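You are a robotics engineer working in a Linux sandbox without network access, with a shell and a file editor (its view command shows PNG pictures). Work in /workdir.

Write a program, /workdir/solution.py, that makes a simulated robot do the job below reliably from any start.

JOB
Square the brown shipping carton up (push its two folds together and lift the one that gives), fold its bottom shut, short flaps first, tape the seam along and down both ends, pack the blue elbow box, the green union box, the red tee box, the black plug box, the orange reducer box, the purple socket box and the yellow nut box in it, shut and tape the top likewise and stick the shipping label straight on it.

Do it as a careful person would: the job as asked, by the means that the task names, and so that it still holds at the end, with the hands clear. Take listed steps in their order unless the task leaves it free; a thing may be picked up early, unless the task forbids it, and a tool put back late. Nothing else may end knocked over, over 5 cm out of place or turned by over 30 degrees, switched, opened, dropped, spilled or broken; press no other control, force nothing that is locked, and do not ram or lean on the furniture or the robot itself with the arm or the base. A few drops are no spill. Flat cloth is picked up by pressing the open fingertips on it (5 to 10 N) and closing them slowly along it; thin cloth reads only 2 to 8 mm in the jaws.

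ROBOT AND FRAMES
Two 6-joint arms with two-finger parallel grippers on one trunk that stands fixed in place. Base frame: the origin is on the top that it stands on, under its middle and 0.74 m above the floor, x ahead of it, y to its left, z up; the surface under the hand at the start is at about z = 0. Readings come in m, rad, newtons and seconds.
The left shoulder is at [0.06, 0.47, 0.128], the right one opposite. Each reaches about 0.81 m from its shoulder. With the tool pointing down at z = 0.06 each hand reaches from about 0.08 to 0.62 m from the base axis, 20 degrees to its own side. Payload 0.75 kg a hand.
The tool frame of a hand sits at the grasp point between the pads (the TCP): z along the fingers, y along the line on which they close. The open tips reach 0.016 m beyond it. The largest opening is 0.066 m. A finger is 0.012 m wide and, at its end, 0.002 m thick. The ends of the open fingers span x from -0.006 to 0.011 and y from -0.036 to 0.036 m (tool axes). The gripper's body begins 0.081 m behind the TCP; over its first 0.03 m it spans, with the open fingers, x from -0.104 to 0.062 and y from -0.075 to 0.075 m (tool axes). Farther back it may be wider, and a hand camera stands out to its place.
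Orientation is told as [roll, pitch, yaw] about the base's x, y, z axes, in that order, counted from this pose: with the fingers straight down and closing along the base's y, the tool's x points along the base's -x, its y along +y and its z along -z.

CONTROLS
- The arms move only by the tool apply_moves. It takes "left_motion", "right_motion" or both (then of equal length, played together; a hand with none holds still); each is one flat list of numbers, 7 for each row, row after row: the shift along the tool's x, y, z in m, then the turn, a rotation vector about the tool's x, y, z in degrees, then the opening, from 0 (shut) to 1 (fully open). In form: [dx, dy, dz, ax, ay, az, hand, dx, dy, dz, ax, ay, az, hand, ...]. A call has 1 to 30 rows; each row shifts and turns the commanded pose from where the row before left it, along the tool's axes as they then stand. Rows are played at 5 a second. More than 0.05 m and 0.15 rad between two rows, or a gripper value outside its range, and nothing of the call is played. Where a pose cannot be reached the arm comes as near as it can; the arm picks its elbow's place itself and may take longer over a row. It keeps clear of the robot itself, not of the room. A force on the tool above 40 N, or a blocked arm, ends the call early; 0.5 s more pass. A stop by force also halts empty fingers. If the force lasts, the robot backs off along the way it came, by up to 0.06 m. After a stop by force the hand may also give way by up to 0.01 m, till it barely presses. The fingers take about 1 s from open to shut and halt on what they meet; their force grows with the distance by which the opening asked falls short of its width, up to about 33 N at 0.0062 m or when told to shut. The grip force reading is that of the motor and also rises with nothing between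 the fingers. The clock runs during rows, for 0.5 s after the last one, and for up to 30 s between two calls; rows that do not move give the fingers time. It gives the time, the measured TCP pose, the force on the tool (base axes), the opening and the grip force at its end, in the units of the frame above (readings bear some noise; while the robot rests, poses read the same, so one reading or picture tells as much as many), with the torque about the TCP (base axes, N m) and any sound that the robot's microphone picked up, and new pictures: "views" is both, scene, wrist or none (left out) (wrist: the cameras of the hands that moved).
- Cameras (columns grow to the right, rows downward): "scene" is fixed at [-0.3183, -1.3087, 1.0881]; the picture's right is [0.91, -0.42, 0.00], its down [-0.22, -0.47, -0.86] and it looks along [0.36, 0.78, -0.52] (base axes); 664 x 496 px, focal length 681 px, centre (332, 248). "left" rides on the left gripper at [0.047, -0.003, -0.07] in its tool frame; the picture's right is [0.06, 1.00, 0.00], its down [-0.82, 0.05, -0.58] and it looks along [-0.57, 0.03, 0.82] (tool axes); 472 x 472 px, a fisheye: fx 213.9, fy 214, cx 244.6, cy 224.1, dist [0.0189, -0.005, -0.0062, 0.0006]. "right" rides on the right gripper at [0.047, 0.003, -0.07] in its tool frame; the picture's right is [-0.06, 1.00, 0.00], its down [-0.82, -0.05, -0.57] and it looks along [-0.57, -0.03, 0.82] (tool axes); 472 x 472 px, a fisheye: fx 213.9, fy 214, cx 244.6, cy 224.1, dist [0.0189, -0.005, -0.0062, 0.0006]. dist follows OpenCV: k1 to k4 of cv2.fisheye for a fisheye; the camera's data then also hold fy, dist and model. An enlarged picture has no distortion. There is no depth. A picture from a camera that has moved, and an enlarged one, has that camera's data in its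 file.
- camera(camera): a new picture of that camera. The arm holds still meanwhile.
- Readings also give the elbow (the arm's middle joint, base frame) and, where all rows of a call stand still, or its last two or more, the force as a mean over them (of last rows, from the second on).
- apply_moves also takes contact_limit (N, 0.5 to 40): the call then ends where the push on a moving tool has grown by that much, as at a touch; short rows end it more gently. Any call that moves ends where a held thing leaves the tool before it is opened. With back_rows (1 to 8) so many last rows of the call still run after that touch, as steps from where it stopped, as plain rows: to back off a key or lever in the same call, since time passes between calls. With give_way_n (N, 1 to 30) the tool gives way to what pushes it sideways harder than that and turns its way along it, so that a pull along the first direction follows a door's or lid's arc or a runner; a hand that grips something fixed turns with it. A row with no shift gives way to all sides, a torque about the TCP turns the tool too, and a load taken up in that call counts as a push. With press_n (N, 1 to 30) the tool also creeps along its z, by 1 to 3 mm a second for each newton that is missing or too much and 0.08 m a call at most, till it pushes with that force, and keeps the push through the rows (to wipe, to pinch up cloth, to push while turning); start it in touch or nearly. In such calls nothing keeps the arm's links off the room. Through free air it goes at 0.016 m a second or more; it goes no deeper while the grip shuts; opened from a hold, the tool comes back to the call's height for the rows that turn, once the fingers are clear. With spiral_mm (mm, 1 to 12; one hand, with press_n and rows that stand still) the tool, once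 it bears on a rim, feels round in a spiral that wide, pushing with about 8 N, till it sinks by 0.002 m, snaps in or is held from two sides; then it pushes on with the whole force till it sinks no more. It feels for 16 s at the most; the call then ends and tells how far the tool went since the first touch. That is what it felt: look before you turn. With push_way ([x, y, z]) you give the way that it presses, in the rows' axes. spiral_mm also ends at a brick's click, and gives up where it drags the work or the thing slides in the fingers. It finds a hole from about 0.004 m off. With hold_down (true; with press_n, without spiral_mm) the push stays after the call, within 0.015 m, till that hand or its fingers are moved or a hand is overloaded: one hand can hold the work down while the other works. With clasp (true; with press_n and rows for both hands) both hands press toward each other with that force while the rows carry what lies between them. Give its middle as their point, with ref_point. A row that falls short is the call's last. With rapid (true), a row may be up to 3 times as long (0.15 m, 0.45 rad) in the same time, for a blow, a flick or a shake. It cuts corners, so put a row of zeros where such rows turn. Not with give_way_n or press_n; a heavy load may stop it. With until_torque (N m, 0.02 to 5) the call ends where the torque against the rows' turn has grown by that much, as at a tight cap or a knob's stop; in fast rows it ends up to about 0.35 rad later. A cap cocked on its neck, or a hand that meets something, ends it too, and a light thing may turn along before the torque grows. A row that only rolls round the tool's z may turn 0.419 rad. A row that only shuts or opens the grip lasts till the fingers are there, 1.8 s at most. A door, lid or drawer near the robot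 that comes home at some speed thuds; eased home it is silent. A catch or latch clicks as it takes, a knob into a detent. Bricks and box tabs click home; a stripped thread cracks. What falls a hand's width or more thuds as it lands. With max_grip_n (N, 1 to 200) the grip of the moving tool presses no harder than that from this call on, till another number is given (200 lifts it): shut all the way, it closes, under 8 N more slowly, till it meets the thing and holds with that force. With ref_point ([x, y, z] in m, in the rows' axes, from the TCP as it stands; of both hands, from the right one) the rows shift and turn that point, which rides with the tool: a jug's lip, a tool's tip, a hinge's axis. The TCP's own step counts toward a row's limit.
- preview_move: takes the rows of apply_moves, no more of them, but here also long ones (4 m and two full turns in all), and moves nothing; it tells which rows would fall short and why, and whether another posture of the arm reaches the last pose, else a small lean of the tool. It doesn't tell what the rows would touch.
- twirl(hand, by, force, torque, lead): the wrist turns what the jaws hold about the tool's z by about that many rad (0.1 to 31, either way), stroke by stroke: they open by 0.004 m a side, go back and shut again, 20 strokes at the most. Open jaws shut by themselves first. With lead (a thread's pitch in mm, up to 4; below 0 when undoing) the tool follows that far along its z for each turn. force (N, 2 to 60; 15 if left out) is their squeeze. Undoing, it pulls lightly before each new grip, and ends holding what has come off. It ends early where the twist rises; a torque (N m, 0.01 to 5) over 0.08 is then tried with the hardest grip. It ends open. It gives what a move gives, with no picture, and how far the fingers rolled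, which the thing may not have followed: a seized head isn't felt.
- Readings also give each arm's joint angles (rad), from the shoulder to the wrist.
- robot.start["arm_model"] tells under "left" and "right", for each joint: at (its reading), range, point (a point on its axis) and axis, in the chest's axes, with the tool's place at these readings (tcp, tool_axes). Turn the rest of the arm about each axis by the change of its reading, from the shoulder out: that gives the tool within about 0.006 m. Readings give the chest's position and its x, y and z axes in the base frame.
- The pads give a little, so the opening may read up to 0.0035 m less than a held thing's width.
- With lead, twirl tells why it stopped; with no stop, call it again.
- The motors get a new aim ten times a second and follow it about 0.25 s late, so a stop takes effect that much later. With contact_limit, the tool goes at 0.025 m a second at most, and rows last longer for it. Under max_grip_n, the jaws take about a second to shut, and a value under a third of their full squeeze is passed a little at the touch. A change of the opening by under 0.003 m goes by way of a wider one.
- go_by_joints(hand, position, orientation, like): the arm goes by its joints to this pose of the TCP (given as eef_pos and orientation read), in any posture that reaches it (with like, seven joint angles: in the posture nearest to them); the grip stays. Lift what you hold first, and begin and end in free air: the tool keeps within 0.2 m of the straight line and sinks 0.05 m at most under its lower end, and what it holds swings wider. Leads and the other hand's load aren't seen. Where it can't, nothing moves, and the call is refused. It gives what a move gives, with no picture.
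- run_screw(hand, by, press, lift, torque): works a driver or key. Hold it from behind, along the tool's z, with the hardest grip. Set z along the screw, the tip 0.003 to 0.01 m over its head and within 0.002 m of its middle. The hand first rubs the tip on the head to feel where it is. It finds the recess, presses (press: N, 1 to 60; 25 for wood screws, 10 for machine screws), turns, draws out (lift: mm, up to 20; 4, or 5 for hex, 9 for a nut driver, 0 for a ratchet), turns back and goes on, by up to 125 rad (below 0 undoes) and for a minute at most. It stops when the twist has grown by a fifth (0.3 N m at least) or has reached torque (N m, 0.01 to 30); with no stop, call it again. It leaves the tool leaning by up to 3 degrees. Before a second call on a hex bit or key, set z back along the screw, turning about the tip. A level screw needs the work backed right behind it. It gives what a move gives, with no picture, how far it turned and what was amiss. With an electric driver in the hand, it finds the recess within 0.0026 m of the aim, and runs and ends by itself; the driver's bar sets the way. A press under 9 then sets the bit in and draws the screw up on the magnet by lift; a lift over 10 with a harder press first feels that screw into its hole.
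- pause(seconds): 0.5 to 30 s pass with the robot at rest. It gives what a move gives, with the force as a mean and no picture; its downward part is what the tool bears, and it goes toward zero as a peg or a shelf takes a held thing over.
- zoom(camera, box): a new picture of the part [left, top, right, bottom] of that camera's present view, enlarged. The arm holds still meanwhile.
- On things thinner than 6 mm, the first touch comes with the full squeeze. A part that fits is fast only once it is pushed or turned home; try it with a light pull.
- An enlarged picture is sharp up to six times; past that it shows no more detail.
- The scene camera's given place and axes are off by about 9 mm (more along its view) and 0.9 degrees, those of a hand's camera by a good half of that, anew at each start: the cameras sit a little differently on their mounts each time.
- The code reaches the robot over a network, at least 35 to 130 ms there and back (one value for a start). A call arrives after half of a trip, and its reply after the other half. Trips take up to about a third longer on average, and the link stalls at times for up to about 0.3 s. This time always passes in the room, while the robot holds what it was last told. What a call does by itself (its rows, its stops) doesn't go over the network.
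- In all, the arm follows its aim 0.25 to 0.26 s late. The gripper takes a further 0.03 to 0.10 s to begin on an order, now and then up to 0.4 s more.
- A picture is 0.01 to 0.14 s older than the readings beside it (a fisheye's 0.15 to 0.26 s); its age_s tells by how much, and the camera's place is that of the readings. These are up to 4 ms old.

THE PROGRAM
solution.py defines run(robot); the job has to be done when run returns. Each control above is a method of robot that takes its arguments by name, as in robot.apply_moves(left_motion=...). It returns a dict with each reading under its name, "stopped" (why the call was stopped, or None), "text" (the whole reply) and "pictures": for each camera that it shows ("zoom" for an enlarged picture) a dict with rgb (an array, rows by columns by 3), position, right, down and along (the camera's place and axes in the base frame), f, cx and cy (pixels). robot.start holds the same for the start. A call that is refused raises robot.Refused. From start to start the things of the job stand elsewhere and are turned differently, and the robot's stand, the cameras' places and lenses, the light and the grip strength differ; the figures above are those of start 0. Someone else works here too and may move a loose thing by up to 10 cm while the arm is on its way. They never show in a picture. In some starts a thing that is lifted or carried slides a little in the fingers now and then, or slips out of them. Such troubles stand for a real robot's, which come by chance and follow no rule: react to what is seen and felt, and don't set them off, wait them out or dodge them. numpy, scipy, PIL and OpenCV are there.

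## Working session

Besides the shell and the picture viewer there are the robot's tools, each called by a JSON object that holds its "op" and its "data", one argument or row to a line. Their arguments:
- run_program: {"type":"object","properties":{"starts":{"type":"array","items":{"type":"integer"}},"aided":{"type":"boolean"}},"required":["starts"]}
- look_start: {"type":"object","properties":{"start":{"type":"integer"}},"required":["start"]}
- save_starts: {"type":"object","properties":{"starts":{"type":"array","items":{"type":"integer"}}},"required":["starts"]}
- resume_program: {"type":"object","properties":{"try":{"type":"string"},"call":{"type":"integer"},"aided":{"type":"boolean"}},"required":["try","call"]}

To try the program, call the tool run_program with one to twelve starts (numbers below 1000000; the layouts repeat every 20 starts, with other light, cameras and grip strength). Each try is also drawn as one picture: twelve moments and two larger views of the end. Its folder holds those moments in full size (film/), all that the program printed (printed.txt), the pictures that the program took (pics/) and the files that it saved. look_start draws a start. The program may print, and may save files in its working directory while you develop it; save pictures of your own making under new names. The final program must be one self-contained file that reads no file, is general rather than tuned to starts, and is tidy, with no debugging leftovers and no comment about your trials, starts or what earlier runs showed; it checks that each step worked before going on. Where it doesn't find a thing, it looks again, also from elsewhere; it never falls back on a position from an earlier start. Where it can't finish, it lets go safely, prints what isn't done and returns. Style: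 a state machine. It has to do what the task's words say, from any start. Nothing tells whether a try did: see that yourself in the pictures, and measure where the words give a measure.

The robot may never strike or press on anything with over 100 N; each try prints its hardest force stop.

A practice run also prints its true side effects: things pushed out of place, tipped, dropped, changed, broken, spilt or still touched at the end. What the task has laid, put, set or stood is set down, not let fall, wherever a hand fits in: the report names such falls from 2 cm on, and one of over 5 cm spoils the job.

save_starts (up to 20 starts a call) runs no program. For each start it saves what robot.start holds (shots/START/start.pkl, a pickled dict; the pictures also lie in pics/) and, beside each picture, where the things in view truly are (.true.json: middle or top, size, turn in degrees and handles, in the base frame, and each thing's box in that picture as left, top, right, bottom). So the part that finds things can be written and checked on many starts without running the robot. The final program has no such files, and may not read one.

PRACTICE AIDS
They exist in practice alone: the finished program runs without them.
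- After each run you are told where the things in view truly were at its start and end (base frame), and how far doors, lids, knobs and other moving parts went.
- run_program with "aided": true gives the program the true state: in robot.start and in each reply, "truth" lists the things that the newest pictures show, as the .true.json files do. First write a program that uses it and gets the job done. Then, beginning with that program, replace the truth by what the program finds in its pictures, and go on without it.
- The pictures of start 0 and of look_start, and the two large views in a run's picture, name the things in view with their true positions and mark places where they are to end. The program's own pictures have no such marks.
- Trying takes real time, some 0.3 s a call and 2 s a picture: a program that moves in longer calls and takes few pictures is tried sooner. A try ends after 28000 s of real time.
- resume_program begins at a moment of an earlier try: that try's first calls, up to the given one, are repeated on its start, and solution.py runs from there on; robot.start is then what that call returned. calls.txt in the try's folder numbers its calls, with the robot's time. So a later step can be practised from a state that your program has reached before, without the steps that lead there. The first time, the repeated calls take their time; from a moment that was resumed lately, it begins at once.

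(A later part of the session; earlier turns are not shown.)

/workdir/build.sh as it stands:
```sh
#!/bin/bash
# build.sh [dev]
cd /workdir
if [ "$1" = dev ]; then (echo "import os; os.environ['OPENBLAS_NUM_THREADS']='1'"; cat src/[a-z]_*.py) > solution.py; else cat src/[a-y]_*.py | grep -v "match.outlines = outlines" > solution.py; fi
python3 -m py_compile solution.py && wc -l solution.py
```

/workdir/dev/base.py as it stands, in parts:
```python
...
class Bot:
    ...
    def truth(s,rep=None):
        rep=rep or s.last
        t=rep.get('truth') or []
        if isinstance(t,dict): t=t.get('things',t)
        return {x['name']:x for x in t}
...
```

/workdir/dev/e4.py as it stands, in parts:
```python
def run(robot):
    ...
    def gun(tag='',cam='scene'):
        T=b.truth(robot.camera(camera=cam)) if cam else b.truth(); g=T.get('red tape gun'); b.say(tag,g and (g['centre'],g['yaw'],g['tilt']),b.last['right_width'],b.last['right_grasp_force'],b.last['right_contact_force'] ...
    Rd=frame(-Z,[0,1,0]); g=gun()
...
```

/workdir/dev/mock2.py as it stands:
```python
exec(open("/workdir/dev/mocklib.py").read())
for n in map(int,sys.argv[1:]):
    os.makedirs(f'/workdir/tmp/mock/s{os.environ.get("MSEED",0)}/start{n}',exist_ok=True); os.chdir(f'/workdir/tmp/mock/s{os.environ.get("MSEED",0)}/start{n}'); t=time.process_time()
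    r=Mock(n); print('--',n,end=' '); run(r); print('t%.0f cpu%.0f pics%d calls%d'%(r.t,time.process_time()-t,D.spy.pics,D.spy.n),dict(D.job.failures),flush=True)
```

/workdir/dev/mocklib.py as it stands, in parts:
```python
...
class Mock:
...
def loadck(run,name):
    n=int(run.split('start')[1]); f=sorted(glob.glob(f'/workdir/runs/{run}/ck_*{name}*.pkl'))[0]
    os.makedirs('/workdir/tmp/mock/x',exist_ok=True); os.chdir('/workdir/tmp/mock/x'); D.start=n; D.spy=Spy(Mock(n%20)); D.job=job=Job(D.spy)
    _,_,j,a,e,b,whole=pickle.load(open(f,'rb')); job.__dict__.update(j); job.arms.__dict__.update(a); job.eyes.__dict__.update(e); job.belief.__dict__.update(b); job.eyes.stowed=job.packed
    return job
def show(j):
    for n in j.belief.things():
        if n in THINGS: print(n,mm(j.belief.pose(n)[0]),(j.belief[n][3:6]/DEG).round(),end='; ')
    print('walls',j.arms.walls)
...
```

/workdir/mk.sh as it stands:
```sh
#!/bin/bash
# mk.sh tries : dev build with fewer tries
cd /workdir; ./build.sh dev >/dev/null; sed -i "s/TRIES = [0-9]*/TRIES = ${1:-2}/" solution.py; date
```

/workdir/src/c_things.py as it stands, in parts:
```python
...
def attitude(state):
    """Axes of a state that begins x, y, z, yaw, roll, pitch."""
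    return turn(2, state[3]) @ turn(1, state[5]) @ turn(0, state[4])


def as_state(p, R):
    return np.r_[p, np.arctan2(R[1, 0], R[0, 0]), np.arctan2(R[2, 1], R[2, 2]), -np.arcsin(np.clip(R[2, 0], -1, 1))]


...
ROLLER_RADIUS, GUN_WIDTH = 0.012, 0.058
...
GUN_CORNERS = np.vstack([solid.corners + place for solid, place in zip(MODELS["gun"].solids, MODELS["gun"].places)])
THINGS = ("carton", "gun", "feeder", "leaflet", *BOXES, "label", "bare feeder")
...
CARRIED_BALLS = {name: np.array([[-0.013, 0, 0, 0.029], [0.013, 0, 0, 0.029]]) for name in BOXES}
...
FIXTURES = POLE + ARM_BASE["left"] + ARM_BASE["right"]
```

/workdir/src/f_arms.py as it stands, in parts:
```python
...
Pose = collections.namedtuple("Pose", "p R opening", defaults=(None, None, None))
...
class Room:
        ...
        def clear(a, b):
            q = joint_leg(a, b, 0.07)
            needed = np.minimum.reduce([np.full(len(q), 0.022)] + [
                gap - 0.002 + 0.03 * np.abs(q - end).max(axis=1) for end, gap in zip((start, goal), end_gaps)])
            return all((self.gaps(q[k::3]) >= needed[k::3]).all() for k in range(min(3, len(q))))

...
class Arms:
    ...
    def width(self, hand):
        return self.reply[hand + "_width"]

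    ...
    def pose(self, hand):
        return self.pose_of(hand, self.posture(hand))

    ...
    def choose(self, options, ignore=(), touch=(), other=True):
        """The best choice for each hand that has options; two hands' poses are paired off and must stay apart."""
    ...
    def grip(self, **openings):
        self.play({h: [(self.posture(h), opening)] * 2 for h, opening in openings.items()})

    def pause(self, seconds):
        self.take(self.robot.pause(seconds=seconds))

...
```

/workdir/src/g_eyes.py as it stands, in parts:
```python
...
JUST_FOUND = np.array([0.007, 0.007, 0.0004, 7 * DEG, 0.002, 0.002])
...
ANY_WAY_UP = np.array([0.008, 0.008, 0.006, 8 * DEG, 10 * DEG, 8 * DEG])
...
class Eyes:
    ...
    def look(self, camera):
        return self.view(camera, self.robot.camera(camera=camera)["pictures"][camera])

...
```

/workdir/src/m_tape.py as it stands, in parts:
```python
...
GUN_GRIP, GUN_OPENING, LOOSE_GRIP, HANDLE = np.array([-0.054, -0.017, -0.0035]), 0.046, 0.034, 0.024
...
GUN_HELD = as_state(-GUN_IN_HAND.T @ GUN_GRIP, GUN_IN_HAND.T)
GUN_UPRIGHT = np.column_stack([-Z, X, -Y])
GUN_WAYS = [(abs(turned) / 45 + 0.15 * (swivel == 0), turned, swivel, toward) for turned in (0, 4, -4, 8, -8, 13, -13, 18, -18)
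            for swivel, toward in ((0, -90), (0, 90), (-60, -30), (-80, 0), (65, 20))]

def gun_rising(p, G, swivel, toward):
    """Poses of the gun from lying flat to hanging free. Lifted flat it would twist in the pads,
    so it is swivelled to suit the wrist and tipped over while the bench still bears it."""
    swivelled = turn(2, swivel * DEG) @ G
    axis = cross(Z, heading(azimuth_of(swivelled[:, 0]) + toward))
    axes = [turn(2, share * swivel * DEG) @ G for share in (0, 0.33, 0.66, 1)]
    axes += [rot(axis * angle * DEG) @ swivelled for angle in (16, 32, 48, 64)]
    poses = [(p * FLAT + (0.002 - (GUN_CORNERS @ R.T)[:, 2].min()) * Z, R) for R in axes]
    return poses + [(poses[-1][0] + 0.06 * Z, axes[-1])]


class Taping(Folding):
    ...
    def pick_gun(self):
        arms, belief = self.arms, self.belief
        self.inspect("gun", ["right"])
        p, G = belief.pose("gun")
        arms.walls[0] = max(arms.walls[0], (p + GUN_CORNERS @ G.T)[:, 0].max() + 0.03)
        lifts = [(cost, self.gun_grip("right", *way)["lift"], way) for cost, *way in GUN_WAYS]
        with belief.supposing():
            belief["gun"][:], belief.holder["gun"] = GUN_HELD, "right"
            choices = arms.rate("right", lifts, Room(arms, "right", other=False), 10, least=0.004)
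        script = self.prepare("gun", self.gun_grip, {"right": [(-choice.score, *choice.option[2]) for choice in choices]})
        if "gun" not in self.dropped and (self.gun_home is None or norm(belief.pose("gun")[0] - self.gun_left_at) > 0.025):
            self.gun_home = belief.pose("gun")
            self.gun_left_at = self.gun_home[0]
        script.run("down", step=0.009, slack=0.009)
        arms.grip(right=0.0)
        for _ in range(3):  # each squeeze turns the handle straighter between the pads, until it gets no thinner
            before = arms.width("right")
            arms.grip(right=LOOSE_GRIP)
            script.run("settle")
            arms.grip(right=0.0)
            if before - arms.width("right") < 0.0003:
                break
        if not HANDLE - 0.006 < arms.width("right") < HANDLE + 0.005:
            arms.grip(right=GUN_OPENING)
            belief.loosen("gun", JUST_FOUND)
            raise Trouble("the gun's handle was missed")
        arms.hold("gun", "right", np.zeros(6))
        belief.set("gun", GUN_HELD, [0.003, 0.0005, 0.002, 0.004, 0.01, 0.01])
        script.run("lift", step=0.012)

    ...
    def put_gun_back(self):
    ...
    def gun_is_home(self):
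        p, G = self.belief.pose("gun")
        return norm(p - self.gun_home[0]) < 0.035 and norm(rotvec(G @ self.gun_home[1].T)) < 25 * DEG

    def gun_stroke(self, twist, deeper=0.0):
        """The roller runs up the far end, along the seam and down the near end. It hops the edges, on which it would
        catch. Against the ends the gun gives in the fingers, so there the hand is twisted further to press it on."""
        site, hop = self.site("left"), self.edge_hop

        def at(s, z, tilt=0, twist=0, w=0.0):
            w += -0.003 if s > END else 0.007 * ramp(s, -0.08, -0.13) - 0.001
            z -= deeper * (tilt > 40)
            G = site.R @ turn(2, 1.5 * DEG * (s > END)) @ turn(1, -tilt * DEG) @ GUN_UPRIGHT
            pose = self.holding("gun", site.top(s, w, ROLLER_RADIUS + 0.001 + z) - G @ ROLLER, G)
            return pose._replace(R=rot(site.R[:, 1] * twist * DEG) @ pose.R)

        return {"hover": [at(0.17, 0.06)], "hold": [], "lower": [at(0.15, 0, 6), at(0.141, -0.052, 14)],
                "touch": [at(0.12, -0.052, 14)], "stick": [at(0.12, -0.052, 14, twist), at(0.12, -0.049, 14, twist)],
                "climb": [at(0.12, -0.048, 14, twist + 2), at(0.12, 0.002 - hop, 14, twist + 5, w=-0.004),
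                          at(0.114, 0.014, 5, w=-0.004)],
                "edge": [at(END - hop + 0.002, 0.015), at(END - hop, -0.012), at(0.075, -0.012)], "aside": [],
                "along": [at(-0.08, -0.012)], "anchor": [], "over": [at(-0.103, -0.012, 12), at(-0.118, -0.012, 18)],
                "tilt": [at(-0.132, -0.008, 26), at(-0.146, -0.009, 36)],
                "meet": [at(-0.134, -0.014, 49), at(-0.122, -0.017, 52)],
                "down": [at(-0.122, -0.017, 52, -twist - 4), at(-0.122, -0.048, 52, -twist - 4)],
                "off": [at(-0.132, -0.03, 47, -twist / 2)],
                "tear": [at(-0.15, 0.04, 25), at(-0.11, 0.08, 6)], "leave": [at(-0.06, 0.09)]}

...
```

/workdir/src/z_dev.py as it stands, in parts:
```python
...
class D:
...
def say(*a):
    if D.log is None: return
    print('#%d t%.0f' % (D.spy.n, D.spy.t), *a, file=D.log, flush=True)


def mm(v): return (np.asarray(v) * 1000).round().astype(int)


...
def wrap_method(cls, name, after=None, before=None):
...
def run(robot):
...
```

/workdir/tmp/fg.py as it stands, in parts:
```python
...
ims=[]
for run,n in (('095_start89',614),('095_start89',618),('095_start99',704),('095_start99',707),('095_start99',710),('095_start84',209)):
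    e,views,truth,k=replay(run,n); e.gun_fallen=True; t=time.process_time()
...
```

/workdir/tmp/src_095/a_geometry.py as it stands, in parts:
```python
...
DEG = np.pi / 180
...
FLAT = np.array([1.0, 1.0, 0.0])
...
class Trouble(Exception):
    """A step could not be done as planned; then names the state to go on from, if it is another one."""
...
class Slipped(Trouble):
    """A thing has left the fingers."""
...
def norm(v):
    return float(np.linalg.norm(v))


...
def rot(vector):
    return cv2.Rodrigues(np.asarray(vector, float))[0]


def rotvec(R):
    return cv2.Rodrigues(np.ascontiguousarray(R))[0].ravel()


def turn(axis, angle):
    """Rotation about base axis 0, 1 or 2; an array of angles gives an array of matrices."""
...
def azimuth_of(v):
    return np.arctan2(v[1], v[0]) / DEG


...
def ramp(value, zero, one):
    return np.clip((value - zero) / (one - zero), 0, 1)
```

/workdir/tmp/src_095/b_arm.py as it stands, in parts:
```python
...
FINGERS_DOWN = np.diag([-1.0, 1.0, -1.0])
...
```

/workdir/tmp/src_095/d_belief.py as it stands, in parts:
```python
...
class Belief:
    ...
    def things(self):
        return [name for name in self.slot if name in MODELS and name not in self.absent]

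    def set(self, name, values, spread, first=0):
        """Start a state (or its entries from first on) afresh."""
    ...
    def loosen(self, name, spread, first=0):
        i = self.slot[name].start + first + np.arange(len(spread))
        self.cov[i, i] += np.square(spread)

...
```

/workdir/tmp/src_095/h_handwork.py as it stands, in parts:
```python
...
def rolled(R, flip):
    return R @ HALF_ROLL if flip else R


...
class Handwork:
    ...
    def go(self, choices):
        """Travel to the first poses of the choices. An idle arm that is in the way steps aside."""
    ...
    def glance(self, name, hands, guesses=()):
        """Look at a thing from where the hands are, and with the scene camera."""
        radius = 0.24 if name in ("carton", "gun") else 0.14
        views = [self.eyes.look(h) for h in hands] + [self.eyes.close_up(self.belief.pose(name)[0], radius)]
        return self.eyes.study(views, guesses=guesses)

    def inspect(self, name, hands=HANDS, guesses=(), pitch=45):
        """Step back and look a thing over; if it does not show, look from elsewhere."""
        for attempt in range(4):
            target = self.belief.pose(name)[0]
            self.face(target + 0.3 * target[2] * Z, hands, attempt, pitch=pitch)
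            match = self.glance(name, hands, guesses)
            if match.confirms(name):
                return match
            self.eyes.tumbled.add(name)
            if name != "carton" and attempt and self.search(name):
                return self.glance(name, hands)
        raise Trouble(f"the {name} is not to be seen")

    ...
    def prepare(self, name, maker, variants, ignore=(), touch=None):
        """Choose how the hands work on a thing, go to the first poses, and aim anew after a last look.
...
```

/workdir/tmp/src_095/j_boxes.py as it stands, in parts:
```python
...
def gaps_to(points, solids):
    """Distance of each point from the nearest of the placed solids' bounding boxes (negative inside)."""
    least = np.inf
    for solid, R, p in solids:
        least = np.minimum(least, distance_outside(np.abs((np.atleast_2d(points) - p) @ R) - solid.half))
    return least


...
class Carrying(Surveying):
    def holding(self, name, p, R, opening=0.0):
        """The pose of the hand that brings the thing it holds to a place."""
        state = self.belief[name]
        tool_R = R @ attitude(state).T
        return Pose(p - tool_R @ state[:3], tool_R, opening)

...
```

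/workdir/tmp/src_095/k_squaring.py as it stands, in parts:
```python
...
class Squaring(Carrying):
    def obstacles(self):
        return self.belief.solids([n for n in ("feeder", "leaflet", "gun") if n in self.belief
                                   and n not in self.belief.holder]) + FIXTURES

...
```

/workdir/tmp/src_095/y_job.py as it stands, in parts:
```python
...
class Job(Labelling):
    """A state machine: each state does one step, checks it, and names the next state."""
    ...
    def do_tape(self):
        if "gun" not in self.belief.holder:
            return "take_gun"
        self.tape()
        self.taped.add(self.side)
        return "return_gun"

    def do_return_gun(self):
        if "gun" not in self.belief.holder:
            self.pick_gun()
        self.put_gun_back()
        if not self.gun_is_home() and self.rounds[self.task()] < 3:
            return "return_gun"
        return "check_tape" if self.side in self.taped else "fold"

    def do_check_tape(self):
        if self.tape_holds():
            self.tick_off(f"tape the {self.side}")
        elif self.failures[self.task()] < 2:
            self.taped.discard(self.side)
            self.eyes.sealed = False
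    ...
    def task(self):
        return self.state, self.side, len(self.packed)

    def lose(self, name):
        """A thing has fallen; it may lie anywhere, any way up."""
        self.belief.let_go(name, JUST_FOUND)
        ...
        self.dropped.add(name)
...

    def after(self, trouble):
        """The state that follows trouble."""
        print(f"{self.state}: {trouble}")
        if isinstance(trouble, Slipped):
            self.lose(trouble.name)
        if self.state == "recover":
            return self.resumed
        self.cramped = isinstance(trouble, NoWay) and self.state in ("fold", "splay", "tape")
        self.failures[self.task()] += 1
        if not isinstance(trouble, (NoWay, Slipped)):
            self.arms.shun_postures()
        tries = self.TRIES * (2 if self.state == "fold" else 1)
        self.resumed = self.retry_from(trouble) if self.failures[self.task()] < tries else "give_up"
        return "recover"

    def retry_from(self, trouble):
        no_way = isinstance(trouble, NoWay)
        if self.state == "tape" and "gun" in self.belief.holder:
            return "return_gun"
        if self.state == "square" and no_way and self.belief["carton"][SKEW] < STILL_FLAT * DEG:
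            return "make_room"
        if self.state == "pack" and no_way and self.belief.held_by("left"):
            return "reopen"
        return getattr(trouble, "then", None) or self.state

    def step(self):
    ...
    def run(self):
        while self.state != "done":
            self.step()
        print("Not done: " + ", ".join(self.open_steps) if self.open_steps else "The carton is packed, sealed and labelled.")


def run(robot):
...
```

```bash
cd /workdir; grep -n "def obstacles" -A6 src/*.py; grep -n "def gaps_to" -A8 src/*.py; cat > tmp/p166.py <<'EOF'
import sys; sys.path.insert(0,'dev'); from ed import sub
sub('m_tape','''GUN_UPRIGHT = np.column_stack([-Z, X, -Y])
''','''GUN_UPRIGHT, GUN_ON_EDGE = np.column_stack([-Z, X, -Y]), turn(1, 47 * DEG) @ turn(0, -90 * DEG)
''')
sub('m_tape','''def gun_rising(p, G, swivel, toward):''','''def gun_depth(G):
    """How far the gun reaches below its middle."""
    return -(GUN_CORNERS @ G[2]).min()


def gun_rising(p, G, swivel, toward):''')
sub('m_tape','''(0.002 - (GUN_CORNERS @ R.T)[:, 2].min()) * Z, R)''','''(0.002 + gun_depth(R)) * Z, R)''')
sub('m_tape','''    def gun_stroke(self, twist, deeper=0.0):''','''    def gun_course(self, yaw, share):
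        """Poses that take a fallen gun a share of the way home, low over the bench. From its wrong side it is stood on edge."""
        (p, G), (home, H) = self.belief.pose("gun"), self.gun_home
        swing = rotvec(turn(2, yaw * DEG) @ (H if G[2, 2] > -0.5 else H @ GUN_ON_EDGE) @ G.T)
        raised, course = max(0, p[2] - gun_depth(G)), []
        for t in np.linspace(0, 1, 7):
            R = rot(t * swing) @ G
            course.append(((p + t * share * (home - p)) * FLAT + (gun_depth(R) + (raised + 0.006) * ramp(t, 1, 0.7)) * Z, R))
        return course

    def gun_shift(self, hand, yaw, share, slant, flip):
        at, in_gun = GUN_GRIP - 0.012 * X, rolled(turn(1, slant * DEG) @ FINGERS_DOWN, flip)
        first, *course = [Pose(p + G @ at, G @ in_gun, 0.0) for p, G in [self.belief.pose("gun"), *self.gun_course(yaw, share)]]

        def backed(pose, distance):
            return Pose(pose.p - distance * pose.R[:, 2], pose.R, GUN_OPENING + 0.01)

        return {"hover": [backed(first, 0.09)], "down": [backed(first, 0.04), backed(first, 0)], "shift": course,
                "open": [backed(course[-1], 0)] * 2, "leave": [backed(course[-1], 0.07)]}

    def shift_gun(self):
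        """Take a fallen gun by its handle, from whichever side is free, and bring it nearer to how it belongs."""
        solids, balls = self.obstacles("gun") + self.belief.solids(["carton"]), CARRIED_BALLS["gun"]
        away, ways = norm((self.belief.pose("gun")[0] - self.gun_home[0]) * FLAT), []
        for yaw, share in itertools.product(range(-180, 180, 20), (1, 0.5, 0)):
            course = self.gun_course(yaw, share)
            gaps = [(gaps_to(p + balls[:, :3] @ G.T, solids) - balls[:, 3]).min() for p, G in course]
            if norm(rotvec(course[-1][1] @ course[0][1].T)) < 135 * DEG and min(gaps) > min(0, gaps[0]) - 0.005:
                ways += [(abs(yaw) / 100 + 4 * (1 - share) * away, yaw, share, slant, flip)
                         for slant in (25, 0, -25, -50, -130, -155, -180, -205) for flip in (0, 1)]
        script = self.prepare("gun", self.gun_shift, {"right": ways})
        goal = self.gun_course(*script.variants["right"][:2])[-1]
        script.run("down", step=0.009, slack=0.012)
        self.arms.grip(right=0.0)
        self.belief.loosen("gun", ANY_WAY_UP)
        if self.arms.width("right") < HANDLE - 0.008:
            raise Trouble("the gun's handle was missed")
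        script.run("shift", step=0.012)
        self.belief.set("gun", as_state(*goal), ANY_WAY_UP)
        script.run("open", "leave", step=0.02)

    def gun_stroke(self, twist, deeper=0.0):''')
sub('y_job','''        if "gun" not in self.belief.holder:
            self.pick_gun()
        self.put_gun_back()
        if not self.gun_is_home() and self.rounds[self.task()] < 3:
            return "return_gun"
        return "check_tape" if self.side in self.taped else "fold"
''','''        if "gun" not in self.belief.holder:
            self.pick_gun()
        self.put_gun_back()
        return "leave_gun" if self.gun_is_home() or self.rounds[self.task()] > 2 else "return_gun"

    def do_right_gun(self):
        self.inspect("gun", ["right"])
        if self.gun_is_home() or self.rounds[self.task()] > 6:
            return "leave_gun"
        self.shift_gun()
        return "right_gun"

    def do_leave_gun(self):
        p, G = self.belief.pose("gun")
        if self.eyes.gun_fallen and "gun" not in self.eyes.unsure and G[2, 2] > 0.96:
            self.belief.set("gun", [*p[:2], GUN_WIDTH / 2, azimuth_of(G[:, 0]) * DEG, 0, 0], JUST_FOUND)
            self.eyes.gun_fallen = False
        return "check_tape" if self.side in self.taped else "give_up" if self.eyes.gun_fallen else "fold"
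''')
sub('y_job','''        self.eyes.tumbled.add(name)

    def after''','''        self.eyes.tumbled.add(name)
        self.eyes.gun_fallen |= name == "gun"

    def after''')
sub('y_job','''        if isinstance(trouble, Slipped):
            self.lose(trouble.name)
        if self.state == "recover":
            return self.resumed
''','''        if isinstance(trouble, Slipped):
            self.lose(trouble.name)
        if self.state in ("take_gun", "return_gun") and "gun" in self.eyes.unsure - set(self.belief.holder) and self.gun_home:
            self.eyes.gun_fallen = True
        if self.state == "recover":
            return self.resumed
''')
sub('y_job','''        tries = self.TRIES * (2 if self.state == "fold" else 1)
        self.resumed = self.retry_from(trouble) if self.failures[self.task()] < tries else "give_up"
        return "recover"
''','''        if self.failures[self.task()] < {"fold": 2 * self.TRIES, "right_gun": 3}.get(self.state, self.TRIES):
            self.resumed = self.retry_from(trouble)
        elif self.state in ("right_gun", "return_gun") and "gun" not in self.belief.holder:
            self.resumed = "leave_gun"
        else:
            self.resumed = "give_up"
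        return "recover"
''')
sub('y_job','''        if self.state == "tape" and "gun" in self.belief.holder:
            return "return_gun"
''','''        if self.state in ("take_gun", "tape", "return_gun") and self.eyes.gun_fallen:
            return "right_gun"
        if self.state == "tape" and "gun" in self.belief.holder:
            return "return_gun"
''')
sub('y_job','''            self.step()
        print(''','''            self.step()
        if self.gun_home and not self.gun_is_home():
            self.open_steps.append("put the tape gun back")
        print(''')
sub('m_tape','''        arms, belief = self.arms, self.belief
        self.inspect("gun", ["right"])
''','''        arms, belief = self.arms, self.belief
        if self.eyes.gun_fallen:
            raise Trouble("the gun has fallen")
        self.inspect("gun", ["right"])
''')
EOF
python3 tmp/p166.py; grep -n "GUN_CORNERS" src/*.py
```

```text
src/k_squaring.py:35:    def obstacles(self):
src/k_squaring.py-36-        return self.belief.solids([n for n in ("feeder", "leaflet", "gun") if n in self.belief
src/k_squaring.py-37-                                   and n not in self.belief.holder]) + FIXTURES
src/k_squaring.py-38-
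src/k_squaring.py-39-    def work_plots(self):
src/k_squaring.py-40-        return [plot(np.r_[self.goal_place[:2], 0], (self.goal_place[2] + turned) * DEG, 0.36, 0.2)
src/k_squaring.py-41-                for turned in (0, 45, 90, 135)]
src/j_boxes.py:19:def gaps_to(points, solids):
src/j_boxes.py-20-    """Distance of each point from the nearest of the placed solids' bounding boxes (negative inside)."""
src/j_boxes.py-21-    least = np.inf
src/j_boxes.py-22-    for solid, R, p in solids:
src/j_boxes.py-23-        least = np.minimum(least, distance_outside(np.abs((np.atleast_2d(points) - p) @ R) - solid.half))
src/j_boxes.py-24-    return least
src/j_boxes.py-25-
src/j_boxes.py-26-
src/j_boxes.py-27-def stance(R):
src/c_things.py:170:GUN_CORNERS = np.vstack([solid.corners + place for solid, place in zip(MODELS["gun"].solids, MODELS["gun"].places)])
src/g_eyes.py:204:                height = -((GUN_CORNERS - ROLL) @ axes[0][2]).min()
src/m_tape.py:14:    return -(GUN_CORNERS @ G[2]).min()
src/m_tape.py:47:        arms.walls[0] = max(arms.walls[0], (p + GUN_CORNERS @ G.T)[:, 0].max() + 0.03)
src/m_tape.py:83:        corners = state[:3] + GUN_CORNERS @ attitude(state).T
```

```bash
cd /workdir; cat > tmp/p167.py <<'EOF'
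import sys; sys.path.insert(0,'dev'); from ed import sub
sub('m_tape','''        solids, balls = self.obstacles("gun") + self.belief.solids(["carton"]), CARRIED_BALLS["gun"]
        away, ways = norm((self.belief.pose("gun")[0] - self.gun_home[0]) * FLAT), []
''','''        solids = self.belief.solids([n for n in self.belief.things() if n in THINGS and n != "gun"]) + FIXTURES
        away, balls, ways = norm((self.belief.pose("gun")[0] - self.gun_home[0]) * FLAT), CARRIED_BALLS["gun"], []
''')
EOF
python3 tmp/p167.py; cat > tmp/rg.py <<'EOF'
exec(open("/workdir/dev/mocklib.py").read())
rng=np.random.default_rng(int(sys.argv[1])); res=collections.defaultdict(list)
cases=[('095_start89',[.378,-.298,.086,79,-88,48]),('095_start99',[.598,-.301,.084,112,-85,46]),('095_start89',[.378,-.298,.029,82,0,0])]
for k in range(30):
    kind=k%3; cases.append(('095_start89',[rng.uniform(.28,.55),rng.uniform(-.5,-.33),0,rng.uniform(-180,180),*[(0,0),(-90,47),(180,0)][kind]]))
for run_,s in cases:
    j=loadck(run_,'take_gun'); 
    if j.gun_home is None: j.gun_home=j.belief.pose('gun')
    s=np.array(s,float); s[3:]*=DEG; s[2]=gun_depth(attitude(s)); j.belief.set('gun',s,ANY_WAY_UP); j.eyes.gun_fallen=True; j.state='right_gun'
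    if (gaps_to(s[:3]+CARRIED_BALLS['gun'][:,:3]@attitude(s).T,j.belief.solids(['feeder','carton'])+FIXTURES)-CARRIED_BALLS['gun'][:,3]).min()<-0.01: print('overlap'); continue
    Mock.reply_=getattr(Mock,'reply_',Mock.reply)
    def rp(m):
        r=Mock.reply_(m); r['right_width']=max(r['right_width'],0.022); return r
    Mock.reply=rp
    out=[]; t=time.process_time()
    for k in range(5):
        if j.gun_is_home(): out.append('HOME'); break
        try: j.shift_gun(); out.append(str((j.belief['gun'][3:]/DEG).round().astype(int)))
        except Trouble as e: out.append(str(e)); break
    print(mm(s[:3]),(s[3:]/DEG).round(),out,'%.1f'%(time.process_time()-t),flush=True)
show(j)
EOF
python3 tmp/rg.py 0
```

```text
[ 378 -298   86] [ 79. -88.  48.] ['[29  0  0]', '[-11   0   0]', 'HOME'] 0.5
[ 598 -301   86] [112. -85.  46.] ['[58  0  0]', '[18  0  0]', 'HOME'] 0.6
overlap
[ 452 -454   27] [-165.    0.    0.] ['[-31   0   0]', 'HOME'] 0.3
[ 284 -362   85] [149. -90.  47.] ['[149   0   0]', '[-91   0   0]', '[29  0  0]', '[-11   0   0]', 'HOME'] 1.2
[ 444 -376   27] [ 16. 180.   0.] ['[-11 -90  47]', '[149   0   0]', '[-91   0   0]', '[29  0  0]', '[-11   0   0]'] 1.6
[ 532 -361   27] [-179.    0.    0.] ['[-71   0   0]', '[-11   0   0]', 'HOME'] 0.6
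[ 511 -494   85] [ 83. -90.  47.] ['[49  0  0]', '[-11   0   0]', 'HOME'] 0.6
[ 327 -353   27] [ 15. 180.   0.] ['[-11 -90  47]', '[149   0   0]', '[-91   0   0]', '[29  0  0]', '[-11   0   0]'] 1.7
[ 361 -428   27] [-170.    0.    0.] ['[-51   0   0]', '[-11   0   0]', 'HOME'] 0.5
[ 314 -386   85] [ 53. -90.  47.] ['the right arm has no way to do this'] 0.3
[ 446 -435   27] [179. 180.   0.] ['[-111  -90   47]', 'the right arm has no way to do this'] 0.6
[ 545 -383   27] [54.  0.  0.] ['[-11   0   0]', 'HOME'] 0.3
[ 466 -434   85] [-131.  -90.   47.] ['the right arm has no way to do this'] 0.3
[ 475 -411   27] [-68. 180.   0.] ['[-11 -90  47]', '[149   0   0]', '[-91   0   0]', '[29  0  0]', '[-11   0   0]'] 1.6
overlap
[ 377 -403   85] [-64. -90.  47.] ['the right arm has no way to do this'] 0.3
[ 440 -443   27] [-39. 180.   0.] ['[-11 -90  47]', '[149   0   0]', '[-91   0   0]', '[29  0  0]', '[-11   0   0]'] 1.7
[ 520 -461   27] [44.  0.  0.] ['[-11   0   0]', 'HOME'] 0.3
overlap
[ 345 -351   27] [-159.  180.    0.] ['[-71 -90  47]', 'the right arm has no way to do this'] 0.6
[ 371 -474   27] [-18.   0.   0.] ['HOME'] 0.0
[ 495 -461   85] [-161.  -90.   47.] ['the right arm has no way to do this'] 0.3
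[ 389 -466   27] [-147.  180.    0.] ['[-11 -90  47]', '[149   0   0]', '[-91   0   0]', '[29  0  0]', '[-11   0   0]'] 1.7
[ 437 -449   27] [62.  0.  0.] ['[-11   0   0]', 'HOME'] 0.4
[ 334 -340   85] [-49. -90.  47.] ['the right arm has no way to do this'] 0.2
[ 308 -393   27] [154. 180.   0.] ['[-91 -90  47]', 'the right arm has no way to do this'] 0.6
[ 399 -338   27] [-0.  0.  0.] ['[-11   0   0]', 'HOME'] 0.4
[ 395 -395   85] [178. -90.  47.] ['[-31   0   0]', 'HOME'] 0.4
[ 536 -422   27] [ 93. 180.   0.] ['[ 29 -90  47]', '[-31   0   0]', 'HOME'] 0.8
[ 414 -410   27] [103.   0.   0.] ['[-11   0   0]', 'HOME'] 0.3
[ 392 -375   85] [ 76. -90.  47.] ['[9 0 0]', 'HOME'] 0.3
[ 532 -480   27] [ 82. 180.   0.] ['[ 29 -90  47]', '[-31   0   0]', 'HOME'] 0.8
carton [323 -30 127] [-42.   0.   0.]; gun [ 369 -443   27] [-31.  -0.   0.]; feeder [ 290 -235   38] [-104.    0.   -0.]; leaflet [529  12   1] [-1.  0. 30.]; blue [416 503  17] [-1.  0.  0.]; green [324 491  18] [120.   0.   0.]; red [537 338  18] [ 1. -0.  0.]; black [503 509  18] [-119.   -0.    0.]; orange [473 438  18] [126.   0.  -0.]; purple [134 208  18] [145.  -0.  -0.]; yellow [370 402  18] [-181.    0.    0.]; walls [0.665 0.64 ]
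```

```bash
cd /workdir; cat > tmp/p168.py <<'EOF'
import sys; sys.path.insert(0,'dev'); from ed import sub
sub('m_tape','''GUN_UPRIGHT, GUN_ON_EDGE = np.column_stack([-Z, X, -Y]), turn(1, 47 * DEG) @ turn(0, -90 * DEG)
''','''GUN_UPRIGHT = np.column_stack([-Z, X, -Y])
GUN_ON_EDGE = turn(2, 90 * DEG) @ turn(1, 47 * DEG) @ turn(0, -90 * DEG)
''')
sub('m_tape','''    def gun_course(self, yaw, share):
        """Poses that take a fallen gun a share of the way home, low over the bench. From its wrong side it is stood on edge."""
''','''    def gun_course(self, on_edge, yaw, share):
        """Poses that take a fallen gun a share of the way home, low over the bench, and lay it flat or stand it on edge."""
''')
sub('m_tape','''(H if G[2, 2] > -0.5 else H @ GUN_ON_EDGE)''','''(GUN_ON_EDGE if on_edge else H)''')
sub('m_tape','''    def gun_shift(self, hand, yaw, share, slant, flip):''','''    def gun_shift(self, hand, way, slant, flip):''')
sub('m_tape','''*self.gun_course(yaw, share)]]''','''*self.gun_course(*way)]]''')
sub('m_tape','''        for yaw, share in itertools.product(range(-180, 180, 20), (1, 0.5, 0)):
            course = self.gun_course(yaw, share)
''','''        for on_edge, yaw, share in itertools.product((0, 1), range(-180, 180, 20), (1, 0.5, 0)):
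            course = self.gun_course(on_edge, yaw, share)
''')
sub('m_tape','''[(abs(yaw) / 100 + 4 * (1 - share) * away, yaw, share, slant, flip)''','''[(2 * on_edge + abs(yaw) / 100 + 4 * (1 - share) * away, (on_edge, yaw, share), slant, flip)''')
sub('m_tape','''self.gun_course(*script.variants["right"][:2])[-1]''','''self.gun_course(*script.variants["right"][0])[-1]''')
EOF
python3 tmp/p168.py; sed -i 's/for k in range(5):/for k in range(6):/' tmp/rg.py; python3 tmp/rg.py 0 | grep -v "0.   0.\]"
cat > dev/extra.py <<'EOF'
def _drop(self):
    D.drops = getattr(D, 'drops', 0) + 1
    self.glance('gun', ['right']); t = D.spy.truth.get('red tape gun')
    print('gun now', mm(t['centre']), t['yaw'], t['tilt'], 'fallen', self.eyes.gun_fallen, 'real %.0f' % (time.time() - D.t0))
    if D.drops > 2 or time.time() - D.t0 > 520: return 'done'
    self.rounds.clear(); self.failures.clear()
    rng = np.random.default_rng(D.start * 7 + D.drops)
    self.pick_gun()
    a = self.arms
    for k in range(30):
        G = turn(2, rng.uniform(60, 150) * DEG) @ turn(1, rng.uniform(-20, 60) * DEG) @ turn(0, -90 * DEG) @ turn(2, rng.uniform(0, 50) * DEG)
        p = np.array([rng.uniform(0.4, 0.52), rng.uniform(-0.45, -0.36), gun_depth(G) + rng.uniform(0.04, 0.12)])
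        try: self.go(a.choose({'right': [(0, [self.holding('gun', p, G)])]})); break
        except Slipped: raise
        except Trouble: continue
    a.held_width['right'] = 0; a.grip(right=0.06); a.pause(1.0); self.eyes.look('scene'); t = D.spy.truth.get('red tape gun')
    print('dropped', k, mm(t['centre']), t['yaw'], t['tilt'])
    self.state = 'take_gun'
    raise Slipped('gun')
Job.do_make_room = Job.do_fold = _drop
wrap_method(Taping, 'shift_gun', before=lambda j: say('   gun', mm(j.belief['gun'][:3]), (j.belief['gun'][3:] / DEG).round(), [D.spy.truth.get('red tape gun')[k] for k in ('centre', 'yaw', 'tilt')]))
EOF
echo '{"truth":0,"snap":[],"stop":[],"jolt":1,"seed":1,"cap":720}' > tmp/cfg.json; ./mk.sh 5
```

```text
[ 378 -298   86] [ 79. -88.  48.] ['[29  0  0]', '[-11   0   0]', 'HOME'] 1.1
[ 598 -301   86] [112. -85.  46.] ['[58  0  0]', '[18  0  0]', 'HOME'] 1.3
overlap
[ 452 -454   27] [-165.    0.    0.] ['[-31   0   0]', 'HOME'] 0.7
[ 284 -362   85] [149. -90.  47.] ['[149   0   0]', '[-91   0   0]', '[29  0  0]', '[-11   0   0]', 'HOME'] 2.4
[ 532 -361   27] [-179.    0.    0.] ['[-71   0   0]', '[-11   0   0]', 'HOME'] 1.3
[ 511 -494   85] [ 83. -90.  47.] ['[49  0  0]', '[-11   0   0]', 'HOME'] 1.3
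[ 361 -428   27] [-170.    0.    0.] ['[-51   0   0]', '[-11   0   0]', 'HOME'] 1.2
[ 314 -386   85] [ 53. -90.  47.] ['[ 50 -90  47]', '[ 50 -90  47]', '[ 50 -90  47]', '[ 50 -90  47]', '[ 50 -90  47]', '[ 50 -90  47]'] 5.3
[ 545 -383   27] [54.  0.  0.] ['[-11   0   0]', 'HOME'] 0.7
[ 466 -434   85] [-131.  -90.   47.] ['[-10 -90  47]', '[149   0   0]', '[-91   0   0]', '[29  0  0]', '[-11   0   0]', 'HOME'] 3.5
overlap
[ 377 -403   85] [-64. -90.  47.] ['[ 10 -90  47]', '[-51   0   0]', '[-11   0   0]', 'HOME'] 2.2
[ 520 -461   27] [44.  0.  0.] ['[-11   0   0]', 'HOME'] 0.7
overlap
[ 345 -351   27] [-159.  180.    0.] ['[-130  -90   47]', '[-130  -90   47]', '[-130  -90   47]', '[-130  -90   47]', '[-130  -90   47]', '[-130  -90   47]'] 4.2
[ 495 -461   85] [-161.  -90.   47.] ['[-170  -90   47]', '[170 -90  47]', '[-31   0   0]', 'HOME'] 2.3
[ 389 -466   27] [-147.  180.    0.] ['[ 10 -90  47]', '[-51   0   0]', '[-11   0   0]', 'HOME'] 1.8
[ 437 -449   27] [62.  0.  0.] ['[-11   0   0]', 'HOME'] 0.6
[ 334 -340   85] [-49. -90.  47.] ['[ 10 -90  47]', '[-51   0   0]', '[-11   0   0]', 'HOME'] 2.0
[ 399 -338   27] [-0.  0.  0.] ['[-11   0   0]', 'HOME'] 0.7
[ 395 -395   85] [178. -90.  47.] ['[-31   0   0]', 'HOME'] 0.6
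[ 392 -375   85] [ 76. -90.  47.] ['[9 0 0]', 'HOME'] 0.6
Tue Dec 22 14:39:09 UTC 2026
```

{"op": "run_program", "data": {
  "starts": [0,1,2,3,4,5,6,7,8,9,10,11],
  "aided": true
}}

```text
start 0: the program ran to its end; ended at 191 s after 98 calls; force stops 0; side effects: none; picture: runs/096_start0/film.png
truly, at the start (base frame, m): brown shipping carton middle [0.282, 0.129, 0.002], turned -74.0 degrees; blue elbow box middle [0.271, 0.304, 0.018], turned 67.0 degrees; brown shipping carton inside top [0.239, 0.117, 0.079], turned -74.0 degrees; green union box middle [0.476, 0.09, 0.018], turned 132.0 degrees; red tee box middle [0.359, 0.332, 0.018], turned 120.0 degrees; black plug box middle [0.463, 0.178, 0.018], turned 139.0 degrees; orange reducer box middle [0.188, 0.378, 0.018], turned -2.0 degrees; purple socket box middle [0.523, 0.38, 0.018], turned -111.0 degrees; yellow nut box middle [0.285, 0.446, 0.018], turned 159.0 degrees; shipping label middle [0.268, -0.219, 0.075], turned -90.0 degrees; red tape gun middle [0.382, -0.39, 0.029], turned -13.0 degrees; label feeder middle [0.294, -0.219, 0.038], turned -90.0 degrees; brown shipping carton left top flap middle [0.354, 0.185, 0.008], turned to 0.0 degrees (shut 90.0, open 0.0); brown shipping carton front top flap middle [0.367, 0.152, 0.002], turned to 0.0 degrees (shut 90.0, open 0.0); brown shipping carton left wall middle [0.272, 0.162, 0.008], turned to 2.0 degrees (shut 90.0, open 0.0); orange t-shirt middle [0.23, -0.793, 0.026]
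truly, at the end (base frame, m): brown shipping carton middle [0.233, 0.179, 0.002], turned -57.0 degrees; blue elbow box middle [0.245, 0.34, 0.018], turned 33.0 degrees; brown shipping carton inside top [0.196, 0.155, 0.079], turned -57.0 degrees; green union box middle [0.476, 0.09, 0.018], turned 132.0 degrees; red tee box middle [0.359, 0.332, 0.018], turned 120.0 degrees; black plug box middle [0.463, 0.178, 0.018], turned 139.0 degrees; orange reducer box middle [0.188, 0.378, 0.018], turned -2.0 degrees; purple socket box middle [0.523, 0.38, 0.018], turned -111.0 degrees; yellow nut box middle [0.285, 0.446, 0.018], turned 159.0 degrees; shipping label middle [0.268, -0.219, 0.075], turned -90.0 degrees; brown shipping carton left top flap middle [0.285, 0.255, 0.008], turned to -0.0 degrees (shut 90.0, open 0.0); label feeder middle [0.294, -0.219, 0.038], turned -90.0 degrees; brown shipping carton front top flap middle [0.307, 0.228, 0.002], turned to 0.0 degrees (shut 90.0, open 0.0); red tape gun middle [0.433, -0.181, 0.049], turned 67.0 degrees; brown shipping carton left wall middle [0.214, 0.209, 0.008], turned to 2.0 degrees (shut 90.0, open 0.0); brown shipping carton back top flap middle [0.39, 0.103, 0.011], turned to 0.0 degrees (shut 90.0, open 0.0)
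truly, parts that move: brown shipping carton left top flap turns from 90 (shut) to 0 (open) degrees: 0 at the start, 0 to 0 on the way, -0 at the end; brown shipping carton front top flap turns from 90 (shut) to 0 (open) degrees: 0 at the start, 0 to 0 on the way, 0 at the end; brown shipping carton left wall turns from 90 (shut) to 0 (open) degrees: 2 at the start, 2 to 2 on the way, 2 at the end; brown shipping carton left bottom flap turns from 90 (shut) to 0 (open) degrees: 0 at the start, 0 to 0 on the way, 0 at the end; brown shipping carton front bottom flap turns from 90 (shut) to 0 (open) degrees: 0 at the start, 0 to 0 on the way, 0 at the end; brown shipping carton back wall turns from 90 (shut) to 0 (open) degrees: 178 at the start, 178 to 178 on the way, 178 at the end; brown shipping carton back bottom flap turns from 90 (shut) to 0 (open) degrees: 0 at the start, 0 to 0 on the way, 0 at the end; brown shipping carton right wall turns from 90 (shut) to 0 (open) degrees: 2 at the start, 2 to 2 on the way, 2 at the end
gun now [ 382 -390   29] -13.0 0 fallen False real 155
dropped 0 [ 502 -404  110] 107.0 90
take_gun: the gun slipped out of the fingers
right_gun: the right arm has no way to do this
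right_gun: the right arm has no way to do this
right_gun: the right arm has no way to do this
Not done: square the carton, fold the bottom, tape the bottom, pack the boxes, fold the top, tape the top, stick the label on straight and flat, put the tape gun back

start 1: the program ran to its end; ended at 217 s after 110 calls; force stops 0; side effects: none; picture: runs/096_start1/film.png
truly, at the start (base frame, m): brown shipping carton middle [0.18, 0.066, 0.002], turned -86.0 degrees; blue elbow box middle [0.288, 0.231, 0.018], turned 93.0 degrees; brown shipping carton inside top [0.135, 0.062, 0.079], turned -86.0 degrees; green union box middle [0.455, 0.255, 0.018], turned 0.0 degrees; red tee box middle [0.179, 0.283, 0.018], turned -67.0 degrees; black plug box middle [0.384, 0.334, 0.018], turned 122.0 degrees; orange reducer box middle [0.074, 0.299, 0.018], turned -124.0 degrees; purple socket box middle [0.064, 0.202, 0.018], turned 83.0 degrees; yellow nut box middle [0.294, 0.379, 0.018], turned 58.0 degrees; shipping label middle [0.297, -0.29, 0.075], turned -74.0 degrees; brown shipping carton back top flap middle [0.28, -0.077, 0.011], turned to 0.0 degrees (shut 90.0, open 0.0); brown shipping carton front top flap middle [0.268, 0.072, 0.002], turned to 0.0 degrees (shut 90.0, open 0.0); brown shipping carton left top flap middle [0.262, 0.107, 0.008], turned to 0.0 degrees (shut 90.0, open 0.0); brown shipping carton back wall middle [0.191, -0.084, 0.011], turned to 178.0 degrees (shut 90.0, open 0.0); brown shipping carton left wall middle [0.177, 0.101, 0.008], turned to 2.0 degrees (shut 90.0, open 0.0); carton leaflet middle [0.547, -0.044, 0.133], turned -93.0 degrees
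truly, at the end (base frame, m): brown shipping carton middle [0.181, 0.066, 0.006], turned -86.0 degrees; blue elbow box middle [0.288, 0.231, 0.018], turned 93.0 degrees; brown shipping carton inside top [0.136, 0.06, 0.082], turned -86.0 degrees; green union box middle [0.453, 0.269, 0.018], turned 19.0 degrees; red tee box middle [0.179, 0.283, 0.018], turned -67.0 degrees; black plug box middle [0.384, 0.334, 0.018], turned 122.0 degrees; orange reducer box middle [0.074, 0.299, 0.018], turned -124.0 degrees; purple socket box middle [0.064, 0.202, 0.018], turned 83.0 degrees; yellow nut box middle [0.294, 0.379, 0.018], turned 58.0 degrees; shipping label middle [0.297, -0.29, 0.075], turned -74.0 degrees; label feeder middle [0.322, -0.283, 0.038], turned -74.0 degrees; red tape gun middle [0.416, -0.196, 0.051], turned -8.0 degrees; brown shipping carton right top flap middle [0.278, -0.113, 0.002], turned to -0.1 degrees (shut 90.0, open 0.0); brown shipping carton left top flap middle [0.263, 0.107, 0.013], turned to 0.0 degrees (shut 90.0, open 0.0); brown shipping carton right wall middle [0.193, -0.119, 0.002], turned to 2.0 degrees (shut 90.0, open 0.0); brown shipping carton back top flap middle [0.279, -0.078, 0.009], turned to 0.5 degrees (shut 90.0, open 0.0)
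truly, parts that move: brown shipping carton back top flap turns from 90 (shut) to 0 (open) degrees: 0 at the start, 0 to 0.5 on the way, 0.5 at the end; brown shipping carton front top flap turns from 90 (shut) to 0 (open) degrees: 0 at the start, 0 to 0 on the way, 0 at the end; brown shipping carton left top flap turns from 90 (shut) to 0 (open) degrees: 0 at the start, 0 to 0 on the way, 0 at the end; brown shipping carton back wall turns from 90 (shut) to 0 (open) degrees: 178 at the start, 178 to 178 on the way, 178 at the end; brown shipping carton left wall turns from 90 (shut) to 0 (open) degrees: 2 at the start, 2 to 2 on the way, 2 at the end; brown shipping carton right top flap turns from 90 (shut) to 0 (open) degrees: -0 at the start, -0.1 to -0 on the way, -0.1 at the end; brown shipping carton right wall turns from 90 (shut) to 0 (open) degrees: 2 at the start, 2 to 2 on the way, 2 at the end; brown shipping carton left bottom flap turns from 90 (shut) to 0 (open) degrees: 0 at the start, 0 to 0 on the way, 0 at the end
gun now [ 347 -464   29] -4.0 0 fallen False real 185
dropped 0 [ 495 -351  126] 86.0 92
take_gun: the gun slipped out of the fingers
right_gun: the right arm has no way to do this
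right_gun: the right arm has no way to do this
right_gun: the right arm has no way to do this
Not done: square the carton, fold the bottom, tape the bottom, pack the boxes, fold the top, tape the top, stick the label on straight and flat, put the tape gun back

start 2: the program ran to its end; ended at 310 s after 167 calls; force stops 0; side effects: none; picture: runs/096_start2/film.png
truly, at the start (base frame, m): brown shipping carton middle [0.307, 0.112, 0.002], turned -79.0 degrees; blue elbow box middle [0.214, 0.41, 0.018], turned -96.0 degrees; brown shipping carton inside top [0.263, 0.104, 0.079], turned -79.0 degrees; green union box middle [0.561, 0.32, 0.018], turned 167.0 degrees; red tee box middle [0.405, 0.283, 0.018], turned 99.0 degrees; black plug box middle [0.303, 0.304, 0.018], turned -114.0 degrees; orange reducer box middle [0.426, 0.385, 0.018], turned -32.0 degrees; purple socket box middle [0.118, 0.233, 0.018], turned -48.0 degrees; yellow nut box middle [0.39, 0.498, 0.018], turned 64.0 degrees; shipping label middle [0.34, -0.22, 0.075], turned -94.0 degrees; red tape gun middle [0.337, -0.429, 0.029], turned 22.0 degrees; label feeder middle [0.366, -0.222, 0.038], turned -94.0 degrees; brown shipping carton left wall middle [0.3, 0.147, 0.008], turned to 2.0 degrees (shut 90.0, open 0.0); brown shipping carton left top flap middle [0.384, 0.163, 0.008], turned to 0.0 degrees (shut 90.0, open 0.0); brown shipping carton left bottom flap middle [0.217, 0.131, 0.008], turned to 0.0 degrees (shut 90.0, open 0.0); brown shipping carton front top flap middle [0.394, 0.129, 0.002], turned to 0.0 degrees (shut 90.0, open 0.0)
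truly, at the end (base frame, m): blue elbow box middle [0.21, 0.417, 0.018], turned -96.0 degrees; brown shipping carton inside top [0.197, 0.199, 0.079], turned -62.0 degrees; green union box middle [0.561, 0.32, 0.018], turned 167.0 degrees; red tee box middle [0.402, 0.31, 0.018], turned 71.0 degrees; black plug box middle [0.258, 0.377, 0.018], turned -152.0 degrees; orange reducer box middle [0.426, 0.385, 0.018], turned -32.0 degrees; purple socket box middle [0.069, 0.286, 0.018], turned -62.0 degrees; yellow nut box middle [0.39, 0.498, 0.018], turned 64.0 degrees; shipping label middle [0.34, -0.22, 0.075], turned -94.0 degrees; brown shipping carton left top flap middle [0.295, 0.291, 0.008], turned to 0.0 degrees (shut 90.0, open 0.0); label feeder middle [0.365, -0.222, 0.038], turned -94.0 degrees; brown shipping carton front top flap middle [0.315, 0.262, 0.002], turned to 0.0 degrees (shut 90.0, open 0.0); brown shipping carton left wall middle [0.22, 0.251, 0.008], turned to 2.0 degrees (shut 90.0, open 0.0); red tape gun middle [0.461, -0.145, 0.087], turned 91.0 degrees; brown shipping carton back top flap middle [0.385, 0.13, 0.011], turned to 0.0 degrees (shut 90.0, open 0.0); brown shipping carton left bottom flap middle [0.145, 0.211, 0.008], turned to 0.0 degrees (shut 90.0, open 0.0)
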